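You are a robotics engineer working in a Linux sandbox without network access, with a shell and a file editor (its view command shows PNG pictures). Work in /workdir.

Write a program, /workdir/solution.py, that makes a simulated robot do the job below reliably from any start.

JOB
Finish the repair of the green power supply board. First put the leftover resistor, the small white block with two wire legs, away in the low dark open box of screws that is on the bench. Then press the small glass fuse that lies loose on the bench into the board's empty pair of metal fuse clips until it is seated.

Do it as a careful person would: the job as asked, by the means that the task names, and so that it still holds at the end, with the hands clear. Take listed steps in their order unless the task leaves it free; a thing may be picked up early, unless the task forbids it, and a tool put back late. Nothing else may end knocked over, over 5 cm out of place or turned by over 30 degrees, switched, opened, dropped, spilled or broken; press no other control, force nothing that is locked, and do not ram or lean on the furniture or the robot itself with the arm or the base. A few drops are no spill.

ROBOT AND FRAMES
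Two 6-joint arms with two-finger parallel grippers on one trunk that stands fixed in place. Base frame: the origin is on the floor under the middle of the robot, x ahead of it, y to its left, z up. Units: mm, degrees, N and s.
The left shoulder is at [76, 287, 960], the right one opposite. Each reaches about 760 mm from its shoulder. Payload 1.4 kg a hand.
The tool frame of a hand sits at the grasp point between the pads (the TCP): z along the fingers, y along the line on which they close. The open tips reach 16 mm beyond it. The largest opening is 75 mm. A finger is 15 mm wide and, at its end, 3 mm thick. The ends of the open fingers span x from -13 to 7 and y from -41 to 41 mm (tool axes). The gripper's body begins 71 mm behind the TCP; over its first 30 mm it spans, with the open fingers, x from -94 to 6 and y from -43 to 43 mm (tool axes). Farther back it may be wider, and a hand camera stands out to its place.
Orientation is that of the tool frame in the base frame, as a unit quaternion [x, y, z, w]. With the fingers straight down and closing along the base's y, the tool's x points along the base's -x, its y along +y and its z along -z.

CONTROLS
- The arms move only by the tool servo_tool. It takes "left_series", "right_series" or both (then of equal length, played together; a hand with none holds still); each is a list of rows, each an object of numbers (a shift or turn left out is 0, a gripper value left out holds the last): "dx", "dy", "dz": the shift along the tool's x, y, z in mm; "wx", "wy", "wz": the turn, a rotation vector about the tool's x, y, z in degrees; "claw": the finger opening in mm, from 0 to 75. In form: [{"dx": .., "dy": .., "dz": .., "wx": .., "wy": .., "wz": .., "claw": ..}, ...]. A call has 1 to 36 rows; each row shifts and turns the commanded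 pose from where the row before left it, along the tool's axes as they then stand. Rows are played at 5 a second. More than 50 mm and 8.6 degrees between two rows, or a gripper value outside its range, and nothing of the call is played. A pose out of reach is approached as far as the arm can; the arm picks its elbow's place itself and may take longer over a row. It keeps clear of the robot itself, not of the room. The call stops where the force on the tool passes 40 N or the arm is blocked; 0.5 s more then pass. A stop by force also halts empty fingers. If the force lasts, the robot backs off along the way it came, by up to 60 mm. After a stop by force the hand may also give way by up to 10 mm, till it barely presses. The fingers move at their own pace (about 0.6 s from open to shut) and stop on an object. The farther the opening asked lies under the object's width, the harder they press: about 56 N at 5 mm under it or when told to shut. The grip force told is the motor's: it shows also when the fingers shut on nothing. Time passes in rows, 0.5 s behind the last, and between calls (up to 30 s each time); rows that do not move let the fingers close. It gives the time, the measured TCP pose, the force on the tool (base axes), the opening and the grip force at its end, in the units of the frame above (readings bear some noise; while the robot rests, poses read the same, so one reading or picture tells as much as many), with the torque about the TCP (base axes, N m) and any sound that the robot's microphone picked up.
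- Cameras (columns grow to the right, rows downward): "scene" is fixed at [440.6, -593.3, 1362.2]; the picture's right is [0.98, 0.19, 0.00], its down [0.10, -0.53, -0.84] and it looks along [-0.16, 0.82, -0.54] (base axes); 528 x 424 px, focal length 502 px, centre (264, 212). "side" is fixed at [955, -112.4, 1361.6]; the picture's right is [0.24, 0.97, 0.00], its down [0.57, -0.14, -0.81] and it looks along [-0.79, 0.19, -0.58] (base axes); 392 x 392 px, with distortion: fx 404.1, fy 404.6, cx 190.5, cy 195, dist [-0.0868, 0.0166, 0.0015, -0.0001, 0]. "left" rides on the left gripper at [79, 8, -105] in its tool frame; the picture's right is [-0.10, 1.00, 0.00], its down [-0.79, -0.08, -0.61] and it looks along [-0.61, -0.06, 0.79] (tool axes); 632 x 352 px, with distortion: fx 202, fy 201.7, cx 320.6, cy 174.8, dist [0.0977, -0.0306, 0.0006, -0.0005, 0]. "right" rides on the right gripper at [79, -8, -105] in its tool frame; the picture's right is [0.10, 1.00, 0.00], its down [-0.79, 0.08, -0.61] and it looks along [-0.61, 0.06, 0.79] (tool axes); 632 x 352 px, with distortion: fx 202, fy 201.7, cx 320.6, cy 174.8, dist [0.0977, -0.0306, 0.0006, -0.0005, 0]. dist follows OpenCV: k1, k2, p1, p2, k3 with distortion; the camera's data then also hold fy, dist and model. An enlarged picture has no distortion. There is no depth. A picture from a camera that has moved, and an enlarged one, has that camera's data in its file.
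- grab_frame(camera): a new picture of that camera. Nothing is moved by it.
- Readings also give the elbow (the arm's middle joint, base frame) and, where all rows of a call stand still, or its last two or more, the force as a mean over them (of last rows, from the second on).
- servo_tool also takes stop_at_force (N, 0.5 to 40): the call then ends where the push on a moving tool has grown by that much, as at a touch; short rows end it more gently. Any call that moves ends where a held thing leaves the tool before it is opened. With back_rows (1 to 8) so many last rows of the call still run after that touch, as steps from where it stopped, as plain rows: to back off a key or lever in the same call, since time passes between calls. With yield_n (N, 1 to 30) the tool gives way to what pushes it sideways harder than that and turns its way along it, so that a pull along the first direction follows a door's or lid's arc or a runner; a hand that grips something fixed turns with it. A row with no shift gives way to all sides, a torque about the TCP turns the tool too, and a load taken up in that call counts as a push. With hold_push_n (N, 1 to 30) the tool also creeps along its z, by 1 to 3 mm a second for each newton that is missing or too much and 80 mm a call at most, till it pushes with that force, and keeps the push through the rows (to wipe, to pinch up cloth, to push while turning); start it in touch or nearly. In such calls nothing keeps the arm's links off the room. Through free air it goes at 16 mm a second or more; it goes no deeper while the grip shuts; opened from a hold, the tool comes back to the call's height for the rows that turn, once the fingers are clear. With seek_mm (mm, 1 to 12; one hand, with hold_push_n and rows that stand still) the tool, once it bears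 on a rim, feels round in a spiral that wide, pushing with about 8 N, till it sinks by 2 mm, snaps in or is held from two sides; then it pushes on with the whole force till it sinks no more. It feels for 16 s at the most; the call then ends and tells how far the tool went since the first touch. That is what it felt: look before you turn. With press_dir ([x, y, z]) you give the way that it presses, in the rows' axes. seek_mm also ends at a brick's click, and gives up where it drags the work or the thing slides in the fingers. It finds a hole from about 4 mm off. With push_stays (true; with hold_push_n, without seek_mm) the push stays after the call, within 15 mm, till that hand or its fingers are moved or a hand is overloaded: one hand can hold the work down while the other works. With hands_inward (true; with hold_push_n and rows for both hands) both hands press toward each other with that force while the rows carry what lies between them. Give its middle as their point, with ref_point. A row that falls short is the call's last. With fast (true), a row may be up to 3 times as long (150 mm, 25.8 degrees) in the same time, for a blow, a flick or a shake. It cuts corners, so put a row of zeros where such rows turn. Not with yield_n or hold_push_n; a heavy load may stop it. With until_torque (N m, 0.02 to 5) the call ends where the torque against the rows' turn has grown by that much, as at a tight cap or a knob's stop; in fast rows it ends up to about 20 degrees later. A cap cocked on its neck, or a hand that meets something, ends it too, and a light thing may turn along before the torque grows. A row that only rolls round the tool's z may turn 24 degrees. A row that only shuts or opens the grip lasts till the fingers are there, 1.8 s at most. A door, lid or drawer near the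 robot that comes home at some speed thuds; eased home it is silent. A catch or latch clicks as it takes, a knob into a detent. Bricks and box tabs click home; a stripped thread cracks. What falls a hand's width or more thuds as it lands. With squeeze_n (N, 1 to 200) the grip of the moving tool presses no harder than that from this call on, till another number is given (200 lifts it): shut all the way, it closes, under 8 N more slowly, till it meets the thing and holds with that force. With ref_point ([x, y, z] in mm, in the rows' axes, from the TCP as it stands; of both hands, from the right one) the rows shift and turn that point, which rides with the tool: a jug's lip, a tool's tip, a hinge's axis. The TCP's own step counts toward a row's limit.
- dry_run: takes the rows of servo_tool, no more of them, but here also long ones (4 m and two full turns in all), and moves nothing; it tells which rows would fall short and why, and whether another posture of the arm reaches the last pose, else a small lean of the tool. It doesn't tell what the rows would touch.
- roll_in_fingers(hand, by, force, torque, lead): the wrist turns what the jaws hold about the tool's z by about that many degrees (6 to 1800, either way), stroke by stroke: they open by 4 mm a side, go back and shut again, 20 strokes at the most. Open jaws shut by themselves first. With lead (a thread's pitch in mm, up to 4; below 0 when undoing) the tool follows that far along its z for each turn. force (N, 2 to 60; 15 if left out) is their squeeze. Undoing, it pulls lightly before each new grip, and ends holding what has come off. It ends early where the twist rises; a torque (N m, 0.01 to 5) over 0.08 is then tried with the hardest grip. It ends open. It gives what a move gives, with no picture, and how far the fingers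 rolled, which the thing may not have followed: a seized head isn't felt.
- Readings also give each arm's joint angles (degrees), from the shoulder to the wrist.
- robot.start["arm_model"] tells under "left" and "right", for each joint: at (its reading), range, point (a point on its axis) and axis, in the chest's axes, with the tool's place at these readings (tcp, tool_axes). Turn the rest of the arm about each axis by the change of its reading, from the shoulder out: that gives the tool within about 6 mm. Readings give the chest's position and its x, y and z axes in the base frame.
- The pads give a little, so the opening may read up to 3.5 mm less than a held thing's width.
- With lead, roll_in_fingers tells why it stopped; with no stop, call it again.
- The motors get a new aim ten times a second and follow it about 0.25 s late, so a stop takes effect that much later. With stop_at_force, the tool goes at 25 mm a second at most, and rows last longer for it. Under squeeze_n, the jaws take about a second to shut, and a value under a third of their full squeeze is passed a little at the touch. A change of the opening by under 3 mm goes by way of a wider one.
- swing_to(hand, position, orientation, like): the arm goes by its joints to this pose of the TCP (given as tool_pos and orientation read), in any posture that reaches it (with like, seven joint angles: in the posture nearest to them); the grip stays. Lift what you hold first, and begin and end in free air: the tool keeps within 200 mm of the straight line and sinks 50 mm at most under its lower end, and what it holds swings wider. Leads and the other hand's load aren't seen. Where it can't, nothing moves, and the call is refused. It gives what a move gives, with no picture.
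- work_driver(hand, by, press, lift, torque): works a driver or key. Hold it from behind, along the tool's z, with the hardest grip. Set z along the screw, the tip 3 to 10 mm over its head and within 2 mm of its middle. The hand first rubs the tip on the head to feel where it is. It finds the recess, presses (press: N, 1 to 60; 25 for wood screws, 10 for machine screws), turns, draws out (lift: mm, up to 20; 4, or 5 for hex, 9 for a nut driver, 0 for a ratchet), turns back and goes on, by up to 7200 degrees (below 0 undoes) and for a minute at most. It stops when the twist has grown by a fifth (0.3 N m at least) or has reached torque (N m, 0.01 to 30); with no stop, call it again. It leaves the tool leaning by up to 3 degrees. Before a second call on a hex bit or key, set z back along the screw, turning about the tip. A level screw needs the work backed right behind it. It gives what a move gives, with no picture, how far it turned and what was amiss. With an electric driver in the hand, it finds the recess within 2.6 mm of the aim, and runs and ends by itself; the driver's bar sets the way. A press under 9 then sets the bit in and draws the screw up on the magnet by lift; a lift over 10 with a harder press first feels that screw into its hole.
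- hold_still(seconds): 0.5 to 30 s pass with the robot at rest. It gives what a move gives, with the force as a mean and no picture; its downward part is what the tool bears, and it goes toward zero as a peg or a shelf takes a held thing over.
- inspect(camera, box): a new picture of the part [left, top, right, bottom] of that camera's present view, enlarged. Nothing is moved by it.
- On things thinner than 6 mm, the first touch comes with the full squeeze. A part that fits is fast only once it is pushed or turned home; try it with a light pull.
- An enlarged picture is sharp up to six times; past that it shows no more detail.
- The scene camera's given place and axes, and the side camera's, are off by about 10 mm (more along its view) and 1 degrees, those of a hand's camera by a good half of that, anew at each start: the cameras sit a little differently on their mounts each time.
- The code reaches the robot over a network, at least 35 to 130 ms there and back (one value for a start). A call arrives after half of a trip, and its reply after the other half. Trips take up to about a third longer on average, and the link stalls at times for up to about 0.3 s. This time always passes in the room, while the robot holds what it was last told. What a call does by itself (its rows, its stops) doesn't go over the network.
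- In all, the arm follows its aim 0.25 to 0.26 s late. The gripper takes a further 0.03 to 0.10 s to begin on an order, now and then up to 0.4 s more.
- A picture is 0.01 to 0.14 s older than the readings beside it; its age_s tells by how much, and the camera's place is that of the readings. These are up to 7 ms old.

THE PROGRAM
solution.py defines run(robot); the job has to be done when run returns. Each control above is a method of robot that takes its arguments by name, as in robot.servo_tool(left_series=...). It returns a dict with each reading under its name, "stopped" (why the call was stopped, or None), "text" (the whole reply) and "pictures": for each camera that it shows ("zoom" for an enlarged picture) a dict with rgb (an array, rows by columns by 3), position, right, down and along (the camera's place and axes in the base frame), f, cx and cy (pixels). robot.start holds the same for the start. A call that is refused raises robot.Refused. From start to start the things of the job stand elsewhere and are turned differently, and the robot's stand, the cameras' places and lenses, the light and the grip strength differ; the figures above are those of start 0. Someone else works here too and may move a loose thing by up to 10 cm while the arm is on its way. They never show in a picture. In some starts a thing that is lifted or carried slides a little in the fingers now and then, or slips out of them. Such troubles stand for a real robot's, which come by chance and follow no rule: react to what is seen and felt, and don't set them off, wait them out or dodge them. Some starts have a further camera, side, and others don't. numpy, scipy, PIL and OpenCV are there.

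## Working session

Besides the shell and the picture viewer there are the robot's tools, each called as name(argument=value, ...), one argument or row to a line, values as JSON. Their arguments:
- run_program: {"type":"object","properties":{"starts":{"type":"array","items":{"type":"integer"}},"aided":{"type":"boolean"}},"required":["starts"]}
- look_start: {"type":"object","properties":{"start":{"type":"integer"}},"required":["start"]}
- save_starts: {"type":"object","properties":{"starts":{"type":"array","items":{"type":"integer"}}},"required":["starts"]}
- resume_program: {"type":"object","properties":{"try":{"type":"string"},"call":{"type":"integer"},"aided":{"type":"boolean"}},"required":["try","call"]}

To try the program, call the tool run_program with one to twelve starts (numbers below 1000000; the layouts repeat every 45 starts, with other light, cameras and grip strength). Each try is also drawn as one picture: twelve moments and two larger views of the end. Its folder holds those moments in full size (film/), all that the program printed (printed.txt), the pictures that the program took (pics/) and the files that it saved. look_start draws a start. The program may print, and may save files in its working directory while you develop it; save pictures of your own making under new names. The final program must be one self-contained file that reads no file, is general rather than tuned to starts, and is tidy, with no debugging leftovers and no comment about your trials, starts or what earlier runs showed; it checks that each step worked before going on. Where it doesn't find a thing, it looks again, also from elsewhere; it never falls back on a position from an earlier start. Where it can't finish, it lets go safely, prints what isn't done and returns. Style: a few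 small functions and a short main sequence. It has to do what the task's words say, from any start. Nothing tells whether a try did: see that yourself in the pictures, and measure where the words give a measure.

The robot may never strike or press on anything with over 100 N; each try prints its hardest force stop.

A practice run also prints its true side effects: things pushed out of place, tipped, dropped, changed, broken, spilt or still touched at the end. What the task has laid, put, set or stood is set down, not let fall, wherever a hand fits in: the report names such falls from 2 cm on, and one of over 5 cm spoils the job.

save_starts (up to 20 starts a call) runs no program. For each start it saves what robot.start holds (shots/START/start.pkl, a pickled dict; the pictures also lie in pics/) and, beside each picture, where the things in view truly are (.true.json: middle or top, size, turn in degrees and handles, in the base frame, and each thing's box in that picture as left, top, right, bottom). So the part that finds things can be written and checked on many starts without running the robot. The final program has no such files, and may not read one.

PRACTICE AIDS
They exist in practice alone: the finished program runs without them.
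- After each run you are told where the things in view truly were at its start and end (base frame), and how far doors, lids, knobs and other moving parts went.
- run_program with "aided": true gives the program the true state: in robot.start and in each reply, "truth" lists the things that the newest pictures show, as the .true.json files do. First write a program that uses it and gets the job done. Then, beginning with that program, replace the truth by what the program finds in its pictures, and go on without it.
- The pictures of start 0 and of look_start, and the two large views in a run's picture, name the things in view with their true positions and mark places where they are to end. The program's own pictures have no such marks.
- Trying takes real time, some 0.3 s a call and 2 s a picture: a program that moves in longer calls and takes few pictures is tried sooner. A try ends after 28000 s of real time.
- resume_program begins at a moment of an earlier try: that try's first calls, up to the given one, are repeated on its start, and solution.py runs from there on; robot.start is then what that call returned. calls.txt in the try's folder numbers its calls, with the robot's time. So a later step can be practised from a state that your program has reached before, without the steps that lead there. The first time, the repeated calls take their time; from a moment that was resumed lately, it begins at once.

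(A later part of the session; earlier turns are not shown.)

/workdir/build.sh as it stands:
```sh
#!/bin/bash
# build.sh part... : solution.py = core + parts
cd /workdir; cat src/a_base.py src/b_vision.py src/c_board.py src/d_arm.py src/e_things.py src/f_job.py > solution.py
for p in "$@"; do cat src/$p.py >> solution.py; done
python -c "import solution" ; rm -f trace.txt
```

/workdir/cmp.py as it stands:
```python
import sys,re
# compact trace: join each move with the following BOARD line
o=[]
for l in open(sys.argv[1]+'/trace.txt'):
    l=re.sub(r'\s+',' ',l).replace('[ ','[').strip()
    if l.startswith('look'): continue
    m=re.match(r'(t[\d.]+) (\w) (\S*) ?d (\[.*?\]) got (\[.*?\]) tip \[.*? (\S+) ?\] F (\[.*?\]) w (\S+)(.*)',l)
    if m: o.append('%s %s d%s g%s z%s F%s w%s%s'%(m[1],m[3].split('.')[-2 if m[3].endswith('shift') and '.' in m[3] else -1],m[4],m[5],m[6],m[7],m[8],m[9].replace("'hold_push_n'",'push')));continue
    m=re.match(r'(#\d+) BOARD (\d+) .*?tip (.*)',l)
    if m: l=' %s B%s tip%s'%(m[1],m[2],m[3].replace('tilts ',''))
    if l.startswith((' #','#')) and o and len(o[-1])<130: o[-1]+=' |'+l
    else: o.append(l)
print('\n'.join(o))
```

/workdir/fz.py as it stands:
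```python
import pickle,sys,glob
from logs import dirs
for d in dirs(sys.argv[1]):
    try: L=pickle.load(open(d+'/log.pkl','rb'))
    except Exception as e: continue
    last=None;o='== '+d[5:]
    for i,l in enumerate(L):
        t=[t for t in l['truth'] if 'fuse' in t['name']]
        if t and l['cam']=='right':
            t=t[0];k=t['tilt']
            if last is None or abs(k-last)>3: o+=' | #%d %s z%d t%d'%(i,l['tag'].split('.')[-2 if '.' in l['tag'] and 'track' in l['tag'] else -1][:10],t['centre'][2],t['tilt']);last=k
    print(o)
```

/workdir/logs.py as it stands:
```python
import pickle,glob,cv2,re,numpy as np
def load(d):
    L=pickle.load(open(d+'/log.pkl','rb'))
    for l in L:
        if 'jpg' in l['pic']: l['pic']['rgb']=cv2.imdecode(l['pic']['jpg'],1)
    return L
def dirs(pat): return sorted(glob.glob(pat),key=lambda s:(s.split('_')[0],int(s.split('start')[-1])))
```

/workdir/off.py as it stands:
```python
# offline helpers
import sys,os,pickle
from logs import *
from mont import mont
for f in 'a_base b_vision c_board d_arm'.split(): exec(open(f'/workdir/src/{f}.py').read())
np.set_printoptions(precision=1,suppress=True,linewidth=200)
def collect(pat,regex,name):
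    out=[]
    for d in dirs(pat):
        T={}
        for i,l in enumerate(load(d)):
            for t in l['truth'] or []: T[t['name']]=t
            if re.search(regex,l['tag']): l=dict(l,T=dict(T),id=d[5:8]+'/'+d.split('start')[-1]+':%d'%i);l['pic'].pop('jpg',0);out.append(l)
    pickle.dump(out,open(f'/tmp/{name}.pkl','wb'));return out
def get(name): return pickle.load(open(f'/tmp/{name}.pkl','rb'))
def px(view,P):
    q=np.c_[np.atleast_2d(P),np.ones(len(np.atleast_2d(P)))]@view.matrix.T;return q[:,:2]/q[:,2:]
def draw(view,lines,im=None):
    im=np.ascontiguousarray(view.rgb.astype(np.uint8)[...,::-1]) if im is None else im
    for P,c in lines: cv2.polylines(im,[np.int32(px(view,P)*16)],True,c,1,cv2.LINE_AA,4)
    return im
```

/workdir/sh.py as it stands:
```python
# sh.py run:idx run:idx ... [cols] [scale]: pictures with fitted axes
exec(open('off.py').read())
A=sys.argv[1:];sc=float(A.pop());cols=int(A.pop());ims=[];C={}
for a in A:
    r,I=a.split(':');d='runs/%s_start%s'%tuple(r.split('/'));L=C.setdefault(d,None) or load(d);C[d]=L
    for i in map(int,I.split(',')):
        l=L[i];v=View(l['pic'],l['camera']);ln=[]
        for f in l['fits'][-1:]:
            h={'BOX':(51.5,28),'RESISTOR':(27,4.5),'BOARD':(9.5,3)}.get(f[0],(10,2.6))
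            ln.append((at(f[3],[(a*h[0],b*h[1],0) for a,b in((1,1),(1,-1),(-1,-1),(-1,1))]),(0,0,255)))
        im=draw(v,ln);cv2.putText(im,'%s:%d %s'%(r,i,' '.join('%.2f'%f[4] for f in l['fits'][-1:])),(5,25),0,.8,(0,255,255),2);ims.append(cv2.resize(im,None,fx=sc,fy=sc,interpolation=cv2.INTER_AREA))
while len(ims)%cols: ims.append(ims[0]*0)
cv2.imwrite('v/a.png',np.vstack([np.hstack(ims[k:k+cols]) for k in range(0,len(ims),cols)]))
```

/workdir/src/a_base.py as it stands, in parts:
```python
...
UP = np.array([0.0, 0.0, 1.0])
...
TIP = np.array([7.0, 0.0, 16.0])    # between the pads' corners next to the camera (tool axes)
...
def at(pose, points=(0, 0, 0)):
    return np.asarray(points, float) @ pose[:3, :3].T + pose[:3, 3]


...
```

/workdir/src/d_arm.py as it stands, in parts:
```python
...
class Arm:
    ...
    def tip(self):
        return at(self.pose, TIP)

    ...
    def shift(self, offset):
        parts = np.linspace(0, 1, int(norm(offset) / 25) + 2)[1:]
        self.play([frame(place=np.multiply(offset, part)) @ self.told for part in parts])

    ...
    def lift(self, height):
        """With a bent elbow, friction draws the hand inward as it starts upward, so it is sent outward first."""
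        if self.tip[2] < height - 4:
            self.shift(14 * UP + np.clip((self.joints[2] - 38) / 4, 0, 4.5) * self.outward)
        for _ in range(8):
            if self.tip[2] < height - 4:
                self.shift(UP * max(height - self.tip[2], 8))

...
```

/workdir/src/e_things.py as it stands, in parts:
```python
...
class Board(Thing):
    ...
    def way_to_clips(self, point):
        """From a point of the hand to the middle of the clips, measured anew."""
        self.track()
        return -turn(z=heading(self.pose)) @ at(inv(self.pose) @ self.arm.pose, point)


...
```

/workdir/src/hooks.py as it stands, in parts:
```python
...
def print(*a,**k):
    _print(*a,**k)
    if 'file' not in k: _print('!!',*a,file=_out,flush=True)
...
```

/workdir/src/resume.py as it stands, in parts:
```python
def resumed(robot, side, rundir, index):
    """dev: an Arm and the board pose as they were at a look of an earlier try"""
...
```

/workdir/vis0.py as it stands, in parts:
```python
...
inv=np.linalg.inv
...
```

```bash
cd /workdir
python fz.py 'runs/036_*'; python inhand.py 'runs/036_*' | cut -c1-170; for s in 1 16 17; do echo == $s; python cmp.py runs/036_start$s | grep -B1 -A0 -E 'stroke' | sed -E 's/F\[[^ ]* [^ ]* +([^]]*)\]/F\1/' | cut -c1-150; done
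```

```text
== 036_start1 | #53 calibrate_ z783 t0 | #83 approach z918 t16 | #100 press_home z819 t0 | #119 press_home z819 t27 | #120 press_home z819 t45
== 036_start13 | #51 calibrate_ z783 t0
== 036_start14 | #44 calibrate_ z783 t0
== 036_start15 | #49 calibrate_ z783 t0
== 036_start16 | #42 search_r z783 t0 | #71 approach z906 t4 | #94 press_home z819 t45
== 036_start17 | #42 calibrate_ z783 t0
== 036_start18 | #47 calibrate_ z783 t0
== 036_start19 | #45 calibrate_ z783 t0
== 036_start20 | #49 search_r z783 t0
== 036_start21 | #69 calibrate_ z783 t0
== 036_start22 | #49 search_r z783 t0 | #78 approach z907 t4 | #96 press_home z819 t0
== 036_start24 | #50 search_r z783 t0
036_start1 n 12 true-pick [ 0.2  0.3 -0.8] sd [0.2 0.2 0.3] | seen [-0.4  0.1  0. ] ray [-1.6 -0.1] tilts [ -5.9 -41.   -0.1] ahead [-0.7 -2.4] (819.0, 0)
036_start13 n 16 true-pick [0.1 0.4 0.7] sd [0.2 0.3 0.3] | seen [0.5 0.1 0. ] ray [-1.5  0. ] tilts [ -0.9 -22.   -0.2] ahead [-1.6 -2.1] (819.0, 0)
036_start14 n 15 true-pick [-0.7 -0.  -0.6] sd [0.3 0.3 0.2] | seen [0.1 0.1 0. ] ray [-1.5 -0.1] tilts [  1.5 -23.8   0.4] ahead [-1.8 -2.3] (819.0, 0)
036_start15 n 15 true-pick [-0.7 -0.3  0.4] sd [0.3 0.2 0.3] | seen [1.4 0.2 0. ] ray [-1.5 -0.1] tilts [ -0.7 -23.2  -0.2] ahead [-1.4 -2.5] (819.0, 0)
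036_start16 n 14 true-pick [2.2 0.1 0. ] sd [0.3 0.3 0.2] | seen [2.3 0.1 0. ] ray [-1.7 -0. ] tilts [ -0.9 -22.5  -0. ] ahead [-2.8 -2.6] (819.0, 45)
036_start17 n 27 true-pick [ 0.2  0.6 -0. ] sd [0.4 0.3 0.3] | seen [-0.4  0.   0. ] ray [-1.5  0. ] tilts [  0.3 -22.8   0. ] ahead [-1.1 -2.3] (819.0, 0)
036_start18 n 15 true-pick [1.5 0.3 1.1] sd [0.3 0.3 0.3] | seen [1.6 0.1 0. ] ray [-1.5 -0.1] tilts [ -0.1 -23.9  -0. ] ahead [-2.6 -2.2] (819.0, 0)
036_start19 n 15 true-pick [-1.6 -0.5  0.1] sd [0.3 0.4 0.3] | seen [-0.   0.1  0. ] ray [-1.4 -0.1] tilts [  0.3 -23.1   0. ] ahead [-1.4 -2.4] (819.0, 0)
036_start20 n 15 true-pick [ 1.4  0.2 -0.5] sd [0.4 0.2 0.3] | seen [-0.1 -0.   0. ] ray [-1.6 -0.1] tilts [ -0.  -23.6  -0.3] ahead [-1.9 -2.4] (819.0, 0)
036_start21 n 13 true-pick [-0.3  0.3  0.3] sd [0.3 0.2 0.4] | seen [1.6 0.2 0. ] ray [-1.4 -0.1] tilts [  1.2 -22.4  -0.1] ahead [-2.3 -2.7] (819.0, 0)
036_start22 n 14 true-pick [0.6 0.3 0.1] sd [0.3 0.2 0.3] | seen [-0.1 -0.1  0. ] ray [-1.5 -0.1] tilts [  0.4 -23.5  -0.3] ahead [-1.7 -2.3] (819.0, 0)
036_start24 n 14 true-pick [ 2.5 -0.   0.3] sd [0.2 0.4 0.3] | seen [1.8 0.2 0. ] ray [-1.6 -0.2] tilts [  0.1 -23.6  -0.2] ahead [-1.4 -2.6] (819.0, 0)
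== 1
t162.8 lower d[-0.8 -0.3 -3. ] g[-2.3 -1.5 -8.1] z821.2 F-0.5 w0.0 | #105 B12 tip[-2.5 0.4 8.8] [-4.9 -40. 0.4]
t164.0 stroke d[-7.7 -3.4 -21.8] g[0.2 -0.1 -2.7] z818.9 F3.6 w0.0 | #106 B12 tip[-0.9 0.2 7.3] [-6.3 -42.3 0.3]
--
t176.3 lower d[-0.2 0.2 -3. ] g[0.3 -0.3 -3.3] z824.3 F2.4 w0.0 | #118 B13 tip[-1.1 -0.9 12.9] [-5.6 -41.4 0.4]
t177.5 stroke d[-12. -5.1 -33.9] g[2.8 -1.2 -11.9] z813.1 F6.2 w0.0 | #119 B9 tip[1.2 -4.9 3.3] [-8.6 -45. -0.3]
--
t190.4 lower d[-0.7 -0.1 -3. ] g[-0.8 -0.4 -4.8] z819.9 F0.3 w0.0 | #131 B11 tip[-0.8 0.2 8.9] [-5.8 -41.2 0.4]
t191.6 stroke d[-14.9 -7.2 -37.9] g[2.1 1.8 -3.6] z817.1 F6.1 w0.0 | #132 B9 tip[4.6 -1. 7.4] [-8.9 -46.3 0. ]
== 16
t161.0 lower d[0.2 -0.2 -3. ] g[-0. -0. -2.3] z832.4 F1.5 w0.0 | #104 B21 tip[2.1 -0.3 12.5] [-1. -22.3 -0.3]
t162.3 stroke d[-6.8 -6. -25.5] g[0.3 -0.6 -6.1] z826.1 F9.4 w0.0 | #105 B19 tip[1.2 0.2 6.8] [-2.6 -24. -0.5]
--
t177.2 lower d[0.1 -0.3 -3. ] g[0.1 -0.1 -2.6] z832. F2.6 w0.0 | #118 B20 tip[2.2 0. 12.5] [-0.9 -22.2 -0.2]
t178.5 stroke d[-9.8 -8.1 -33.5] g[-1.1 -0.4 -6.4] z825.7 F9.5 w0.0 | #119 B19 tip[1.6 0.3 6.6] [-3.2 -24.8 -0.5]
--
t192.2 lower d[-0.6 0.2 -3. ] g[-1. 0.9 -2.8] z832.4 F1.8 w0.0 | #131 B20 tip[2.4 1. 12.5] [-1.1 -22.3 -0.3]
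t193.6 stroke d[-13.2 -10.2 -41.5] g[-1.6 -1.3 -8. ] z824.6 F14.4 w0.0 | #132 B19 tip[2.1 1. 6.5] [-4.2 -26. -0.6]
== 17
t185.6 lower d[-0.4 -0.5 -3. ] g[-0.1 0.1 -3.1] z825.5 F-0.2 w0.9 | #126 B20 tip[1.7 -0.3 12.9] [-0. -22. -0.2]
t186.8 stroke d[-7.5 -5.9 -25.9] g[0.4 -1.6 -7. ] z818.7 F4.2 w0.9 heard: snap | #127 B19 tip[1.6 -0. 7.6] [0.7 -24.6 -0.2]
```

```bash
cd /workdir && python cmp.py runs/036_start16 | sed -E 's/F\[[^ ]* [^ ]* +([^]]*)\]/F\1/' | awk '/#8[5-9]|#9[0-5]/{f=1} f' | head -16 | cut -c1-170; echo;  python cmp.py runs/036_start1 | sed -E 's/F\[[^ ]* [^ ]* +([^]]*)\]/F\1/' | awk '/#9[5-9]/{f=1} f' | head -34 | cut -c1-170; python - <<'EOF'
import pickle
for s,I in ((16,range(88,97)),(1,range(97,110))):
    L=pickle.load(open(f'runs/036_start{s}/log.pkl','rb'))
    for i in I: print(s,i,[(t['centre'],t['yaw'],t['tilt']) for t in L[i]['truth'] if 'fuse' in t['name'] or 'supply' in t['name']])
EOF
python sh.py 036/16:93,94,106,107 036/1:100,106,108,109 3 0.8
```

```text
t135.4 lower d[0.2 -0.5 -3. ] g[0.7 -0.3 -3.7] z831.7 F2.2 w4.2 | #85 B20 tip[2.3 -0.2 12.2] [-0.9 -22.5 -0. ] fuse [-0.8 -0.3 15.9] [0. -1.]
t136.6 lower d[0. -0.5 -3. ] g[0.2 -0.8 -2.1] z829.8 F1.5 w4.2 | #86 B19 tip[2.2 -0.2 10. ] [-0.9 -22.5 -0.1] fuse [-1. -0.3 13.8] [0.1 -1. ]
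t137.7 lower d[0. -0.6 -3. ] g[-0.7 -1.5 -3.6] z826.2 F2.1 w4.2 | #87 B18 tip[3.4 -1. 6.7] [-0.8 -22.4 0. ] fuse [0.2 -1.1 10.4] [0. -1.1]
t138.8 lower d[0.6 -0.1 -3. ] g[0.7 0.6 -1.8] z824.6 F2.3 w4.2 | #88 B18 tip[2.3 -0.2 4.9] [-1. -22.6 -0.1] fuse [-0.8 -0.3 8.7] [0.1 -0.9]
t139.8 lower d[0. -0.5 -3. ] g[-0. -0.3 -0.4] z823.8 F4.2 w4.2 | #89 B19 tip[2.5 0. 4.3] [-0.9 -22.6 0.1] fuse [-0.7 -0.1 8. ] [-0.1 -0.9]
t141.0 lower d[-0.1 -0.4 -3. ] g[-0.7 0.3 -0.5] z823.3 F7.4 w4.2 | #90 B18 tip[2.2 -0.1 4.1] [-1.1 -22.7 -0.1] fuse [-0.9 -0.2 7.9] [0.1 -0.8]
t142.1 lower d[-0. -0.6 -3. ] g[0.2 -0.8 -0.3] z823.3 F7.2 w4.4 | #91 B18 tip[2.3 -0.1 4.2] [-1.1 -22.7 -0.1] fuse [-0.8 -0.2 8. ] [0.1 -0.8]
t143.2 lower d[-0. -0.5 -3. ] g[-0.3 -0.3 -0.4] z823.1 F7.9 w4.4 | #92 B18 tip[2.4 -0. 4.2] [-1.1 -22.9 -0. ] fuse [-0.7 -0.1 8. ] [0. -0.6]
t144.3 lower d[-0. -0.4 -3. ] g[-0.3 -0.5 -0.2] z822.8 F10.7 w4.4 | #93 B18 tip[2.2 -0.1 4. ] [-1.4 -23.2 -0.1] fuse [-0.9 -0.2 7.8] [0.1 -0.3]
t146.4 grip d[0. 0. 0.] g[3.5 0.2 -2.8] z820. F6.  w15.4
t147.2 lift d[3.5 2.8 14. ] g[-0.6 -0.9 0.5] z820.5 F0.  w15.4
t148.2 lift d[0. 0. 27.5] g[-4.1 -3.2 12.1] z832.7 F-2.3 w15.4
t148.9 lift d[0. 0. 15.4] g[-0.6 -0.8 15. ] z847.7 F-2.2 w15.4
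t150.8 grip d[0. 0. 0.] g[0. -0.3 1.2] z848.9 F-2.3 w0.0 | #95 B23 tip[7.4 -1.2 28.4] [0.1 -20.9 -0.3]
t151.9 lower d[1.5 2.6 -3.8] g[3. 3.4 4.5] z853.3 F-0.9 w0.0 | #96 B23 tip[3.2 2.2 33.4] [-0.6 -21.6 -0.3]
t153.1 lower d[-1.2 0.8 -5.1] g[1. 2.4 -0.4] z853.1 F2.5 w0.0 | #97 B22 tip[1.7 3.8 32.4] [-0.8 -22.1 -0.2]

t149.2 lower d[-0. -0.3 -3.5] g[1.7 -0.2 -2.4] z828.8 F1.7 w4.2 | #95 B14 tip[2.1 -1.4 17.5] [-5.9 -41. -0.1] fuse [2.2 -1.1 19.7] [1.3 13.4]
t150.3 lower d[-1.3 -0.6 -3.1] g[-3.4 -2.2 -11.1] z817.9 F0.1 w4.2 | #96 B11 tip[-1.2 0.3 6.3] [-5.6 -40.4 -0. ] fuse [-1.1 0.6 8.6] [1.2 12.8]
t151.5 lower d[0.7 0.3 -3. ] g[-0. -0.9 -0.5] z817.7 F-0.1 w4.2 | #97 B13 tip[-1. 0. 6.4] [-5.6 -40.5 -0.1] fuse [-0.9 0.4 8.6] [1.2 12.9]
t152.5 lower d[0.5 0.3 -3. ] g[0.7 -0.4 -0.1] z818.1 F-0.4 w4.2 | #98 B11 tip[-0.3 -0.5 6.8] [-5.8 -40.7 -0.1] fuse [-0.3 -0.1 9. ] [1.2 13. ]
t153.5 lower d[0. 0.2 -3. ] g[-0. -0.6 -2.8] z815.7 F2.1 w4.2 | #99 B10 tip[-0.5 -0.7 4.5] [-5.6 -40.5 -0. ] fuse [-0.4 -0.4 6.7] [1.3 12.9]
t155.3 grip d[0. 0. 0.] g[-0.1 -0.5 -1.3] z814.7 F1.5 w15.2
t156.1 lift d[0.9 0.4 14. ] g[1.9 0.5 11.5] z826.2 F-0.3 w15.2
t156.9 lift d[0. 0. 16.5] g[0.7 0.1 16.1] z842.3 F-0.3 w15.2
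t158.7 grip d[0. 0. 0.] g[-0.7 -1. -3.1] z839.6 F-0.5 w0.0 | #101 B20 tip[1.7 -2. 27.8] [-5.4 -40.8 0.4]
t159.7 lower d[-2.1 -0.8 -3.7] g[-4. -2.4 -10.9] z828.7 F-0.2 w0.0 | #102 B15 tip[-2. 0.4 16.3] [-4.8 -40. 0.5]
t160.8 lower d[0.4 0.1 -3. ] g[0. -0.5 -0.2] z828.5 F0.1 w0.0 | #103 B14 tip[-1.6 0.1 16.4] [-4.8 -40. 0.5]
t161.8 lower d[0.1 -0. -3. ] g[1.2 -0.5 0.5] z829.1 F0.6 w0.0 | #104 B16 tip[-0.3 -0.8 17.3] [-5.1 -40.4 0.5]
t162.8 lower d[-0.8 -0.3 -3. ] g[-2.3 -1.5 -8.1] z821.2 F-0.5 w0.0 | #105 B12 tip[-2.5 0.4 8.8] [-4.9 -40. 0.4]
t164.0 stroke d[-7.7 -3.4 -21.8] g[0.2 -0.1 -2.7] z818.9 F3.6 w0.0 | #106 B12 tip[-0.9 0.2 7.3] [-6.3 -42.3 0.3]
t165.0 lift d[2.5 1.1 14. ] g[-4.4 -2.2 2.5] z821.3 F-1.3 w0.0
t166.0 lift d[0. 0. 27.7] g[-1.2 -0.3 17.7] z838.9 F-1.7 w0.0
t166.7 lift d[0. 0. 10.] g[1.6 0.9 13.1] z852. F-2.8 w0.0 | #107 B20 tip[-4.8 3. 40.5] [-5. -40.6 0.6] | #109 B19 tip[-4.7 3. 40.5] [-5. -40.6 0.6]
t168.1 lower d[2.6 0.4 -6.9] g[3. 0.3 3.2] z856. F-0.4 w0.0 | #110 B18 tip[-1.8 1. 44.6] [-5.4 -41.2 0.5]
t169.2 lower d[0.6 -0.3 -7.9] g[0.7 -0.3 -6.1] z850.4 F-0.1 w0.0 | #111 B20 tip[-1.2 0.3 38.9] [-5.4 -41.3 0.6]
t170.2 lower d[-0. -0.3 -6.5] g[0.8 -0.7 -4.5] z845. F0.6 w0.0 | #112 B18 tip[-0.8 -0.1 33.6] [-5.6 -41.3 0.5]
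t171.2 lower d[-0.3 -0.3 -5.2] g[-0.7 -1. -6.3] z838.9 F2.2 w0.0 | #113 B19 tip[-1.3 0.2 27.3] [-5.5 -41.3 0.5]
t172.3 lower d[0. -0.2 -3.6] g[-0.5 -0.9 -3.6] z835.6 F1.5 w0.0 | #114 B17 tip[-1.7 0.3 24.3] [-5.5 -41.3 0.5]
t173.3 lower d[0.2 -0. -3. ] g[-0.5 -1.6 -2.3] z833.4 F1.2 w0.0 | #115 B18 tip[-2.1 -0.1 22.1] [-5.5 -41.3 0.5]
t174.3 lower d[0.2 0.3 -3. ] g[-0.7 -0.7 -4.1] z829.6 F0.7 w0.0 | #116 B14 tip[-2.5 0.2 18.3] [-5.5 -41.2 0.5]
t175.3 lower d[0.5 0.4 -3. ] g[0.7 -0.3 -2.7] z827.3 F2.1 w0.0 | #117 B16 tip[-1.7 -0.4 16. ] [-5.6 -41.3 0.4]
t176.3 lower d[-0.2 0.2 -3. ] g[0.3 -0.3 -3.3] z824.3 F2.4 w0.0 | #118 B13 tip[-1.1 -0.9 12.9] [-5.6 -41.4 0.4]
t177.5 stroke d[-12. -5.1 -33.9] g[2.8 -1.2 -11.9] z813.1 F6.2 w0.0 | #119 B9 tip[1.2 -4.9 3.3] [-8.6 -45. -0.3]
t178.4 lift d[4. 1.8 14. ] g[-0.4 -0.8 -0.4] z812.8 F2.5 w0.0
t179.4 lift d[0. 0. 30.6] g[-9.3 -4.4 11.8] z824.2 F-0.9 w0.0
t180.1 lift d[0. 0. 19.2] g[-0.3 -0.5 13.6] z837.8 F-1.9 w0.0
t180.9 lift d[0. 0. 8.] g[0.4 -0.9 7.1] z844.9 F-1.8 w0.0 | #120 B19 tip[-10.7 0.6 32.6] [-5.2 -40. 0.3] | #122 B16 tip[-10.6 0.7 32.5] [-5.1 -40. 0.4]
t182.2 lower d[3.7 4. -4.9] g[5.6 3.4 10.8] z855.9 F-0.6 w0.0 | #123 B21 tip[-4.3 -3.4 44.8] [-6.1 -41.4 0.2]
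t183.2 lower d[-0.6 2.6 -8. ] g[-0.3 2. -3.9] z852.5 F2.  w0.0 | #124 B20 tip[-2.2 -1.6 41.2] [-6.1 -41.6 0.4]
t184.3 lower d[-0.5 0.9 -7. ] g[-1.3 -0.1 -10.6] z841.9 F2.1 w0.0 | #125 B20 tip[-2.2 -0.4 30.8] [-5.9 -41.3 0.4]
16 88 [([488.0, 12.0, 813.0], -103.0, 0), ([442.0, 10.0, 822.0], -104.0, 3)]
16 89 [([488.0, 12.0, 813.0], -103.0, 0), ([442.0, 10.0, 822.0], -104.0, 3)]
16 90 [([488.0, 12.0, 813.0], -103.0, 0), ([442.0, 10.0, 822.0], -104.0, 3)]
16 91 [([488.0, 12.0, 813.0], -103.0, 0), ([442.0, 10.0, 822.0], -104.0, 3)]
16 92 [([488.0, 12.0, 813.0], -103.0, 0), ([442.0, 10.0, 822.0], -104.0, 3)]
16 93 [([488.0, 12.0, 813.0], -103.0, 0), ([442.0, 10.0, 822.0], -104.0, 3)]
16 94 [([488.0, 12.0, 813.0], -103.0, 0), ([443.0, 9.0, 819.0], -103.0, 45)]
16 95 [([488.0, 12.0, 813.0], -103.0, 0), ([443.0, 9.0, 819.0], -103.0, 45)]
16 96 [([488.0, 12.0, 813.0], -103.0, 0), ([443.0, 9.0, 819.0], -103.0, 45)]
1 97 [([587.0, -22.0, 813.0], 55.0, 0), ([631.0, -35.0, 823.0], -124.0, 13)]
1 98 [([587.0, -22.0, 813.0], 55.0, 0), ([631.0, -35.0, 824.0], -124.0, 14)]
1 99 [([587.0, -22.0, 813.0], 55.0, 0), ([632.0, -34.0, 821.0], -124.0, 14)]
1 100 [([587.0, -22.0, 813.0], 55.0, 0), ([631.0, -35.0, 819.0], -124.0, 0)]
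1 101 [([587.0, -22.0, 813.0], 55.0, 0), ([631.0, -35.0, 819.0], -124.0, 0)]
1 102 [([587.0, -22.0, 813.0], 55.0, 0), ([631.0, -35.0, 819.0], -124.0, 0)]
1 103 [([587.0, -22.0, 813.0], 55.0, 0), ([631.0, -35.0, 819.0], -124.0, 0)]
1 104 [([587.0, -22.0, 813.0], 55.0, 0), ([631.0, -35.0, 819.0], -124.0, 0)]
1 105 [([587.0, -22.0, 813.0], 55.0, 0), ([631.0, -35.0, 819.0], -124.0, 0)]
1 106 [([587.0, -22.0, 813.0], 55.0, 0), ([632.0, -33.0, 819.0], -124.0, 2)]
1 107 [([587.0, -22.0, 813.0], 55.0, 0), ([632.0, -34.0, 819.0], -124.0, 0)]
1 108 [([587.0, -22.0, 813.0], 55.0, 0), ([632.0, -34.0, 819.0], -124.0, 0)]
1 109 [([587.0, -22.0, 813.0], 55.0, 0), ([632.0, -34.0, 819.0], -124.0, 0)]
```

View /workdir/v/a.png

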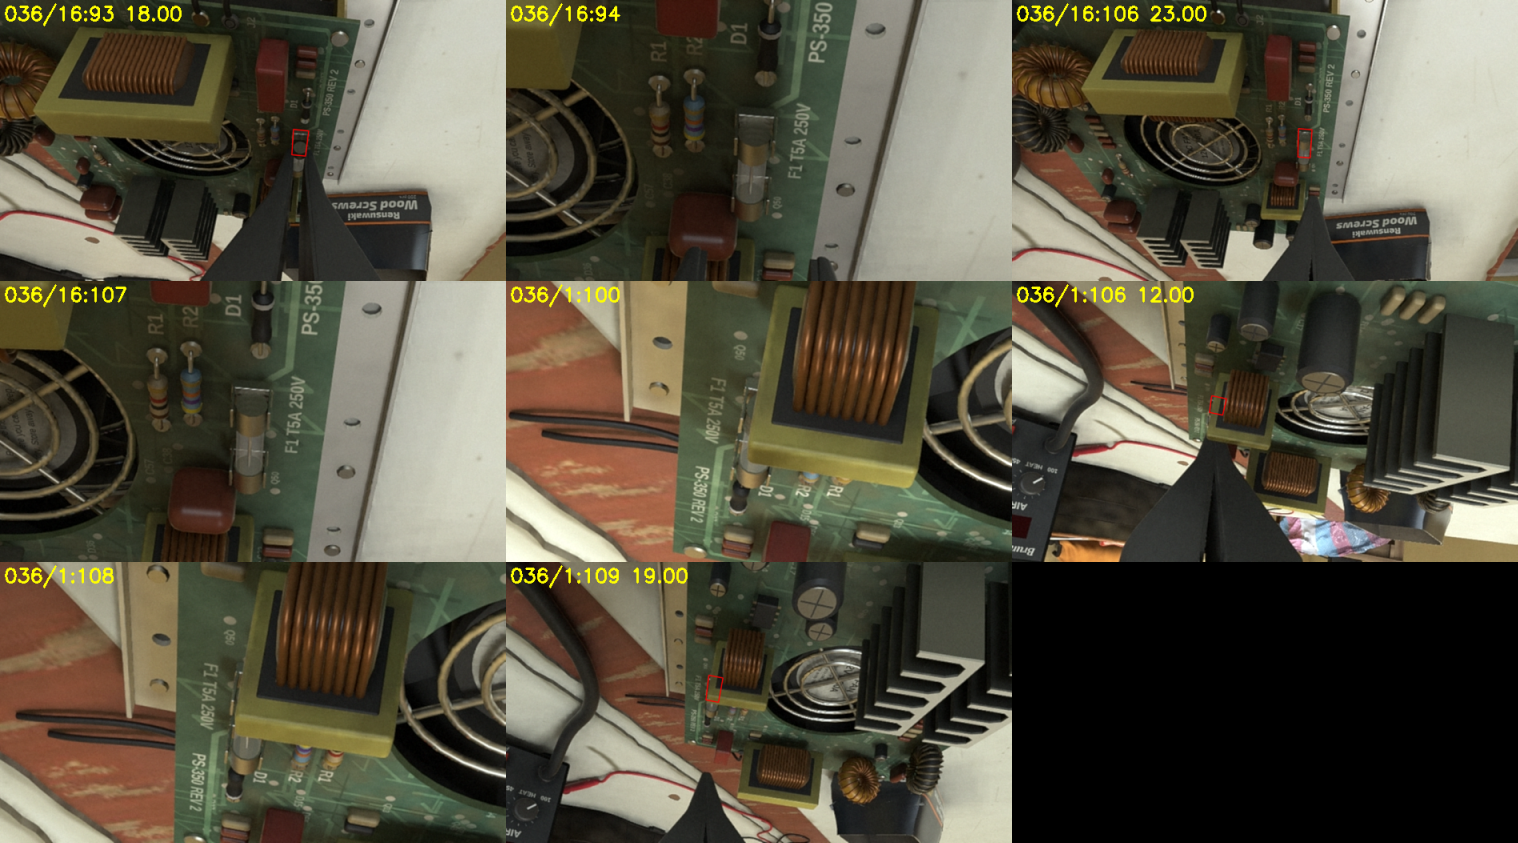

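```bash
cd /workdir && grep -nE ' 16[1-5]\.' runs/036_start1/calls.txt | cut -c1-120; cat > src/x8.py <<'EOF'

def _run(robot):
    A,B=resumed(robot,'right','036_start1',106)
    for k in range(10):
        m=B.way_to_clips(TIP);print(k,at(inv(B.pose)@A.pose,TIP),A.F,tf(),A.snapped,A.joints)
        if A.snapped: break
        A.shift(-4*(UP+.5*A.outward))
    A.lift(A.tip[2]+30)
EOF
./build.sh hooks resume x8
```

```text
229:229 161.8 s servo_tool
230:230 161.8 s inspect
231:231 162.8 s servo_tool
232:232 162.8 s inspect
233:233 164.0 s servo_tool
234:234 164.1 s inspect
235:235 165.0 s servo_tool
```

```bash
cd /workdir; ls; ls src; cat build.sh; wc -l src/*.py
```

```text
an8.py
ba.pkl
ba.py
ba2.py
build.sh
cal.py
canon.pkl
canon.py
clr.py
clr2.py
cmp.py
crop.py
dots.npy
dyn.py
dyn2.py
dyn3.py
ed.py
ff.sh
fv.py
fz.py
inhand.py
kin.py
land.py
land2.py
lib0.py
logs.py
mont.py
off.py
old1
ortho.py
pics
pk.py
poly.py
reach.py
reach2.py
runs
sh.py
shots
show.py
show2.py
solution.py
src
start0
t2.py
t3.py
t4.py
t5.py
t6.py
t7.py
t8.py
t9.py
table.py
tb.py
tb2.py
tb3.py
tdots.py
tdots2.py
tg.py
tg2.py
tg3.py
tg4.py
tg5.py
tgreen.py
tr.sh
tv.py
tv2.py
tv3.py
tv4.py
v
vdots.py
vis0.py
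wire.py
a_base.py
b_vision.py
c_board.py
d_arm.py
e_things.py
f_job.py
find_old.py
hooks.py
resume.py
x1.py
x2.py
x3.py
x4.py
x5.py
x6.py
x7.py
x8.py
#!/bin/bash
# build.sh part... : solution.py = core + parts
cd /workdir; cat src/a_base.py src/b_vision.py src/c_board.py src/d_arm.py src/e_things.py src/f_job.py > solution.py
for p in "$@"; do cat src/$p.py >> solution.py; done
python -c "import solution" ; rm -f trace.txt
   57 src/a_base.py
  171 src/b_vision.py
   80 src/c_board.py
  172 src/d_arm.py
  104 src/e_things.py
  173 src/f_job.py
   12 src/find_old.py
   66 src/hooks.py
   17 src/resume.py
   16 src/x1.py
  103 src/x2.py
   25 src/x3.py
  121 src/x4.py
   12 src/x5.py
   17 src/x6.py
   21 src/x7.py
    8 src/x8.py
 1175 total
```

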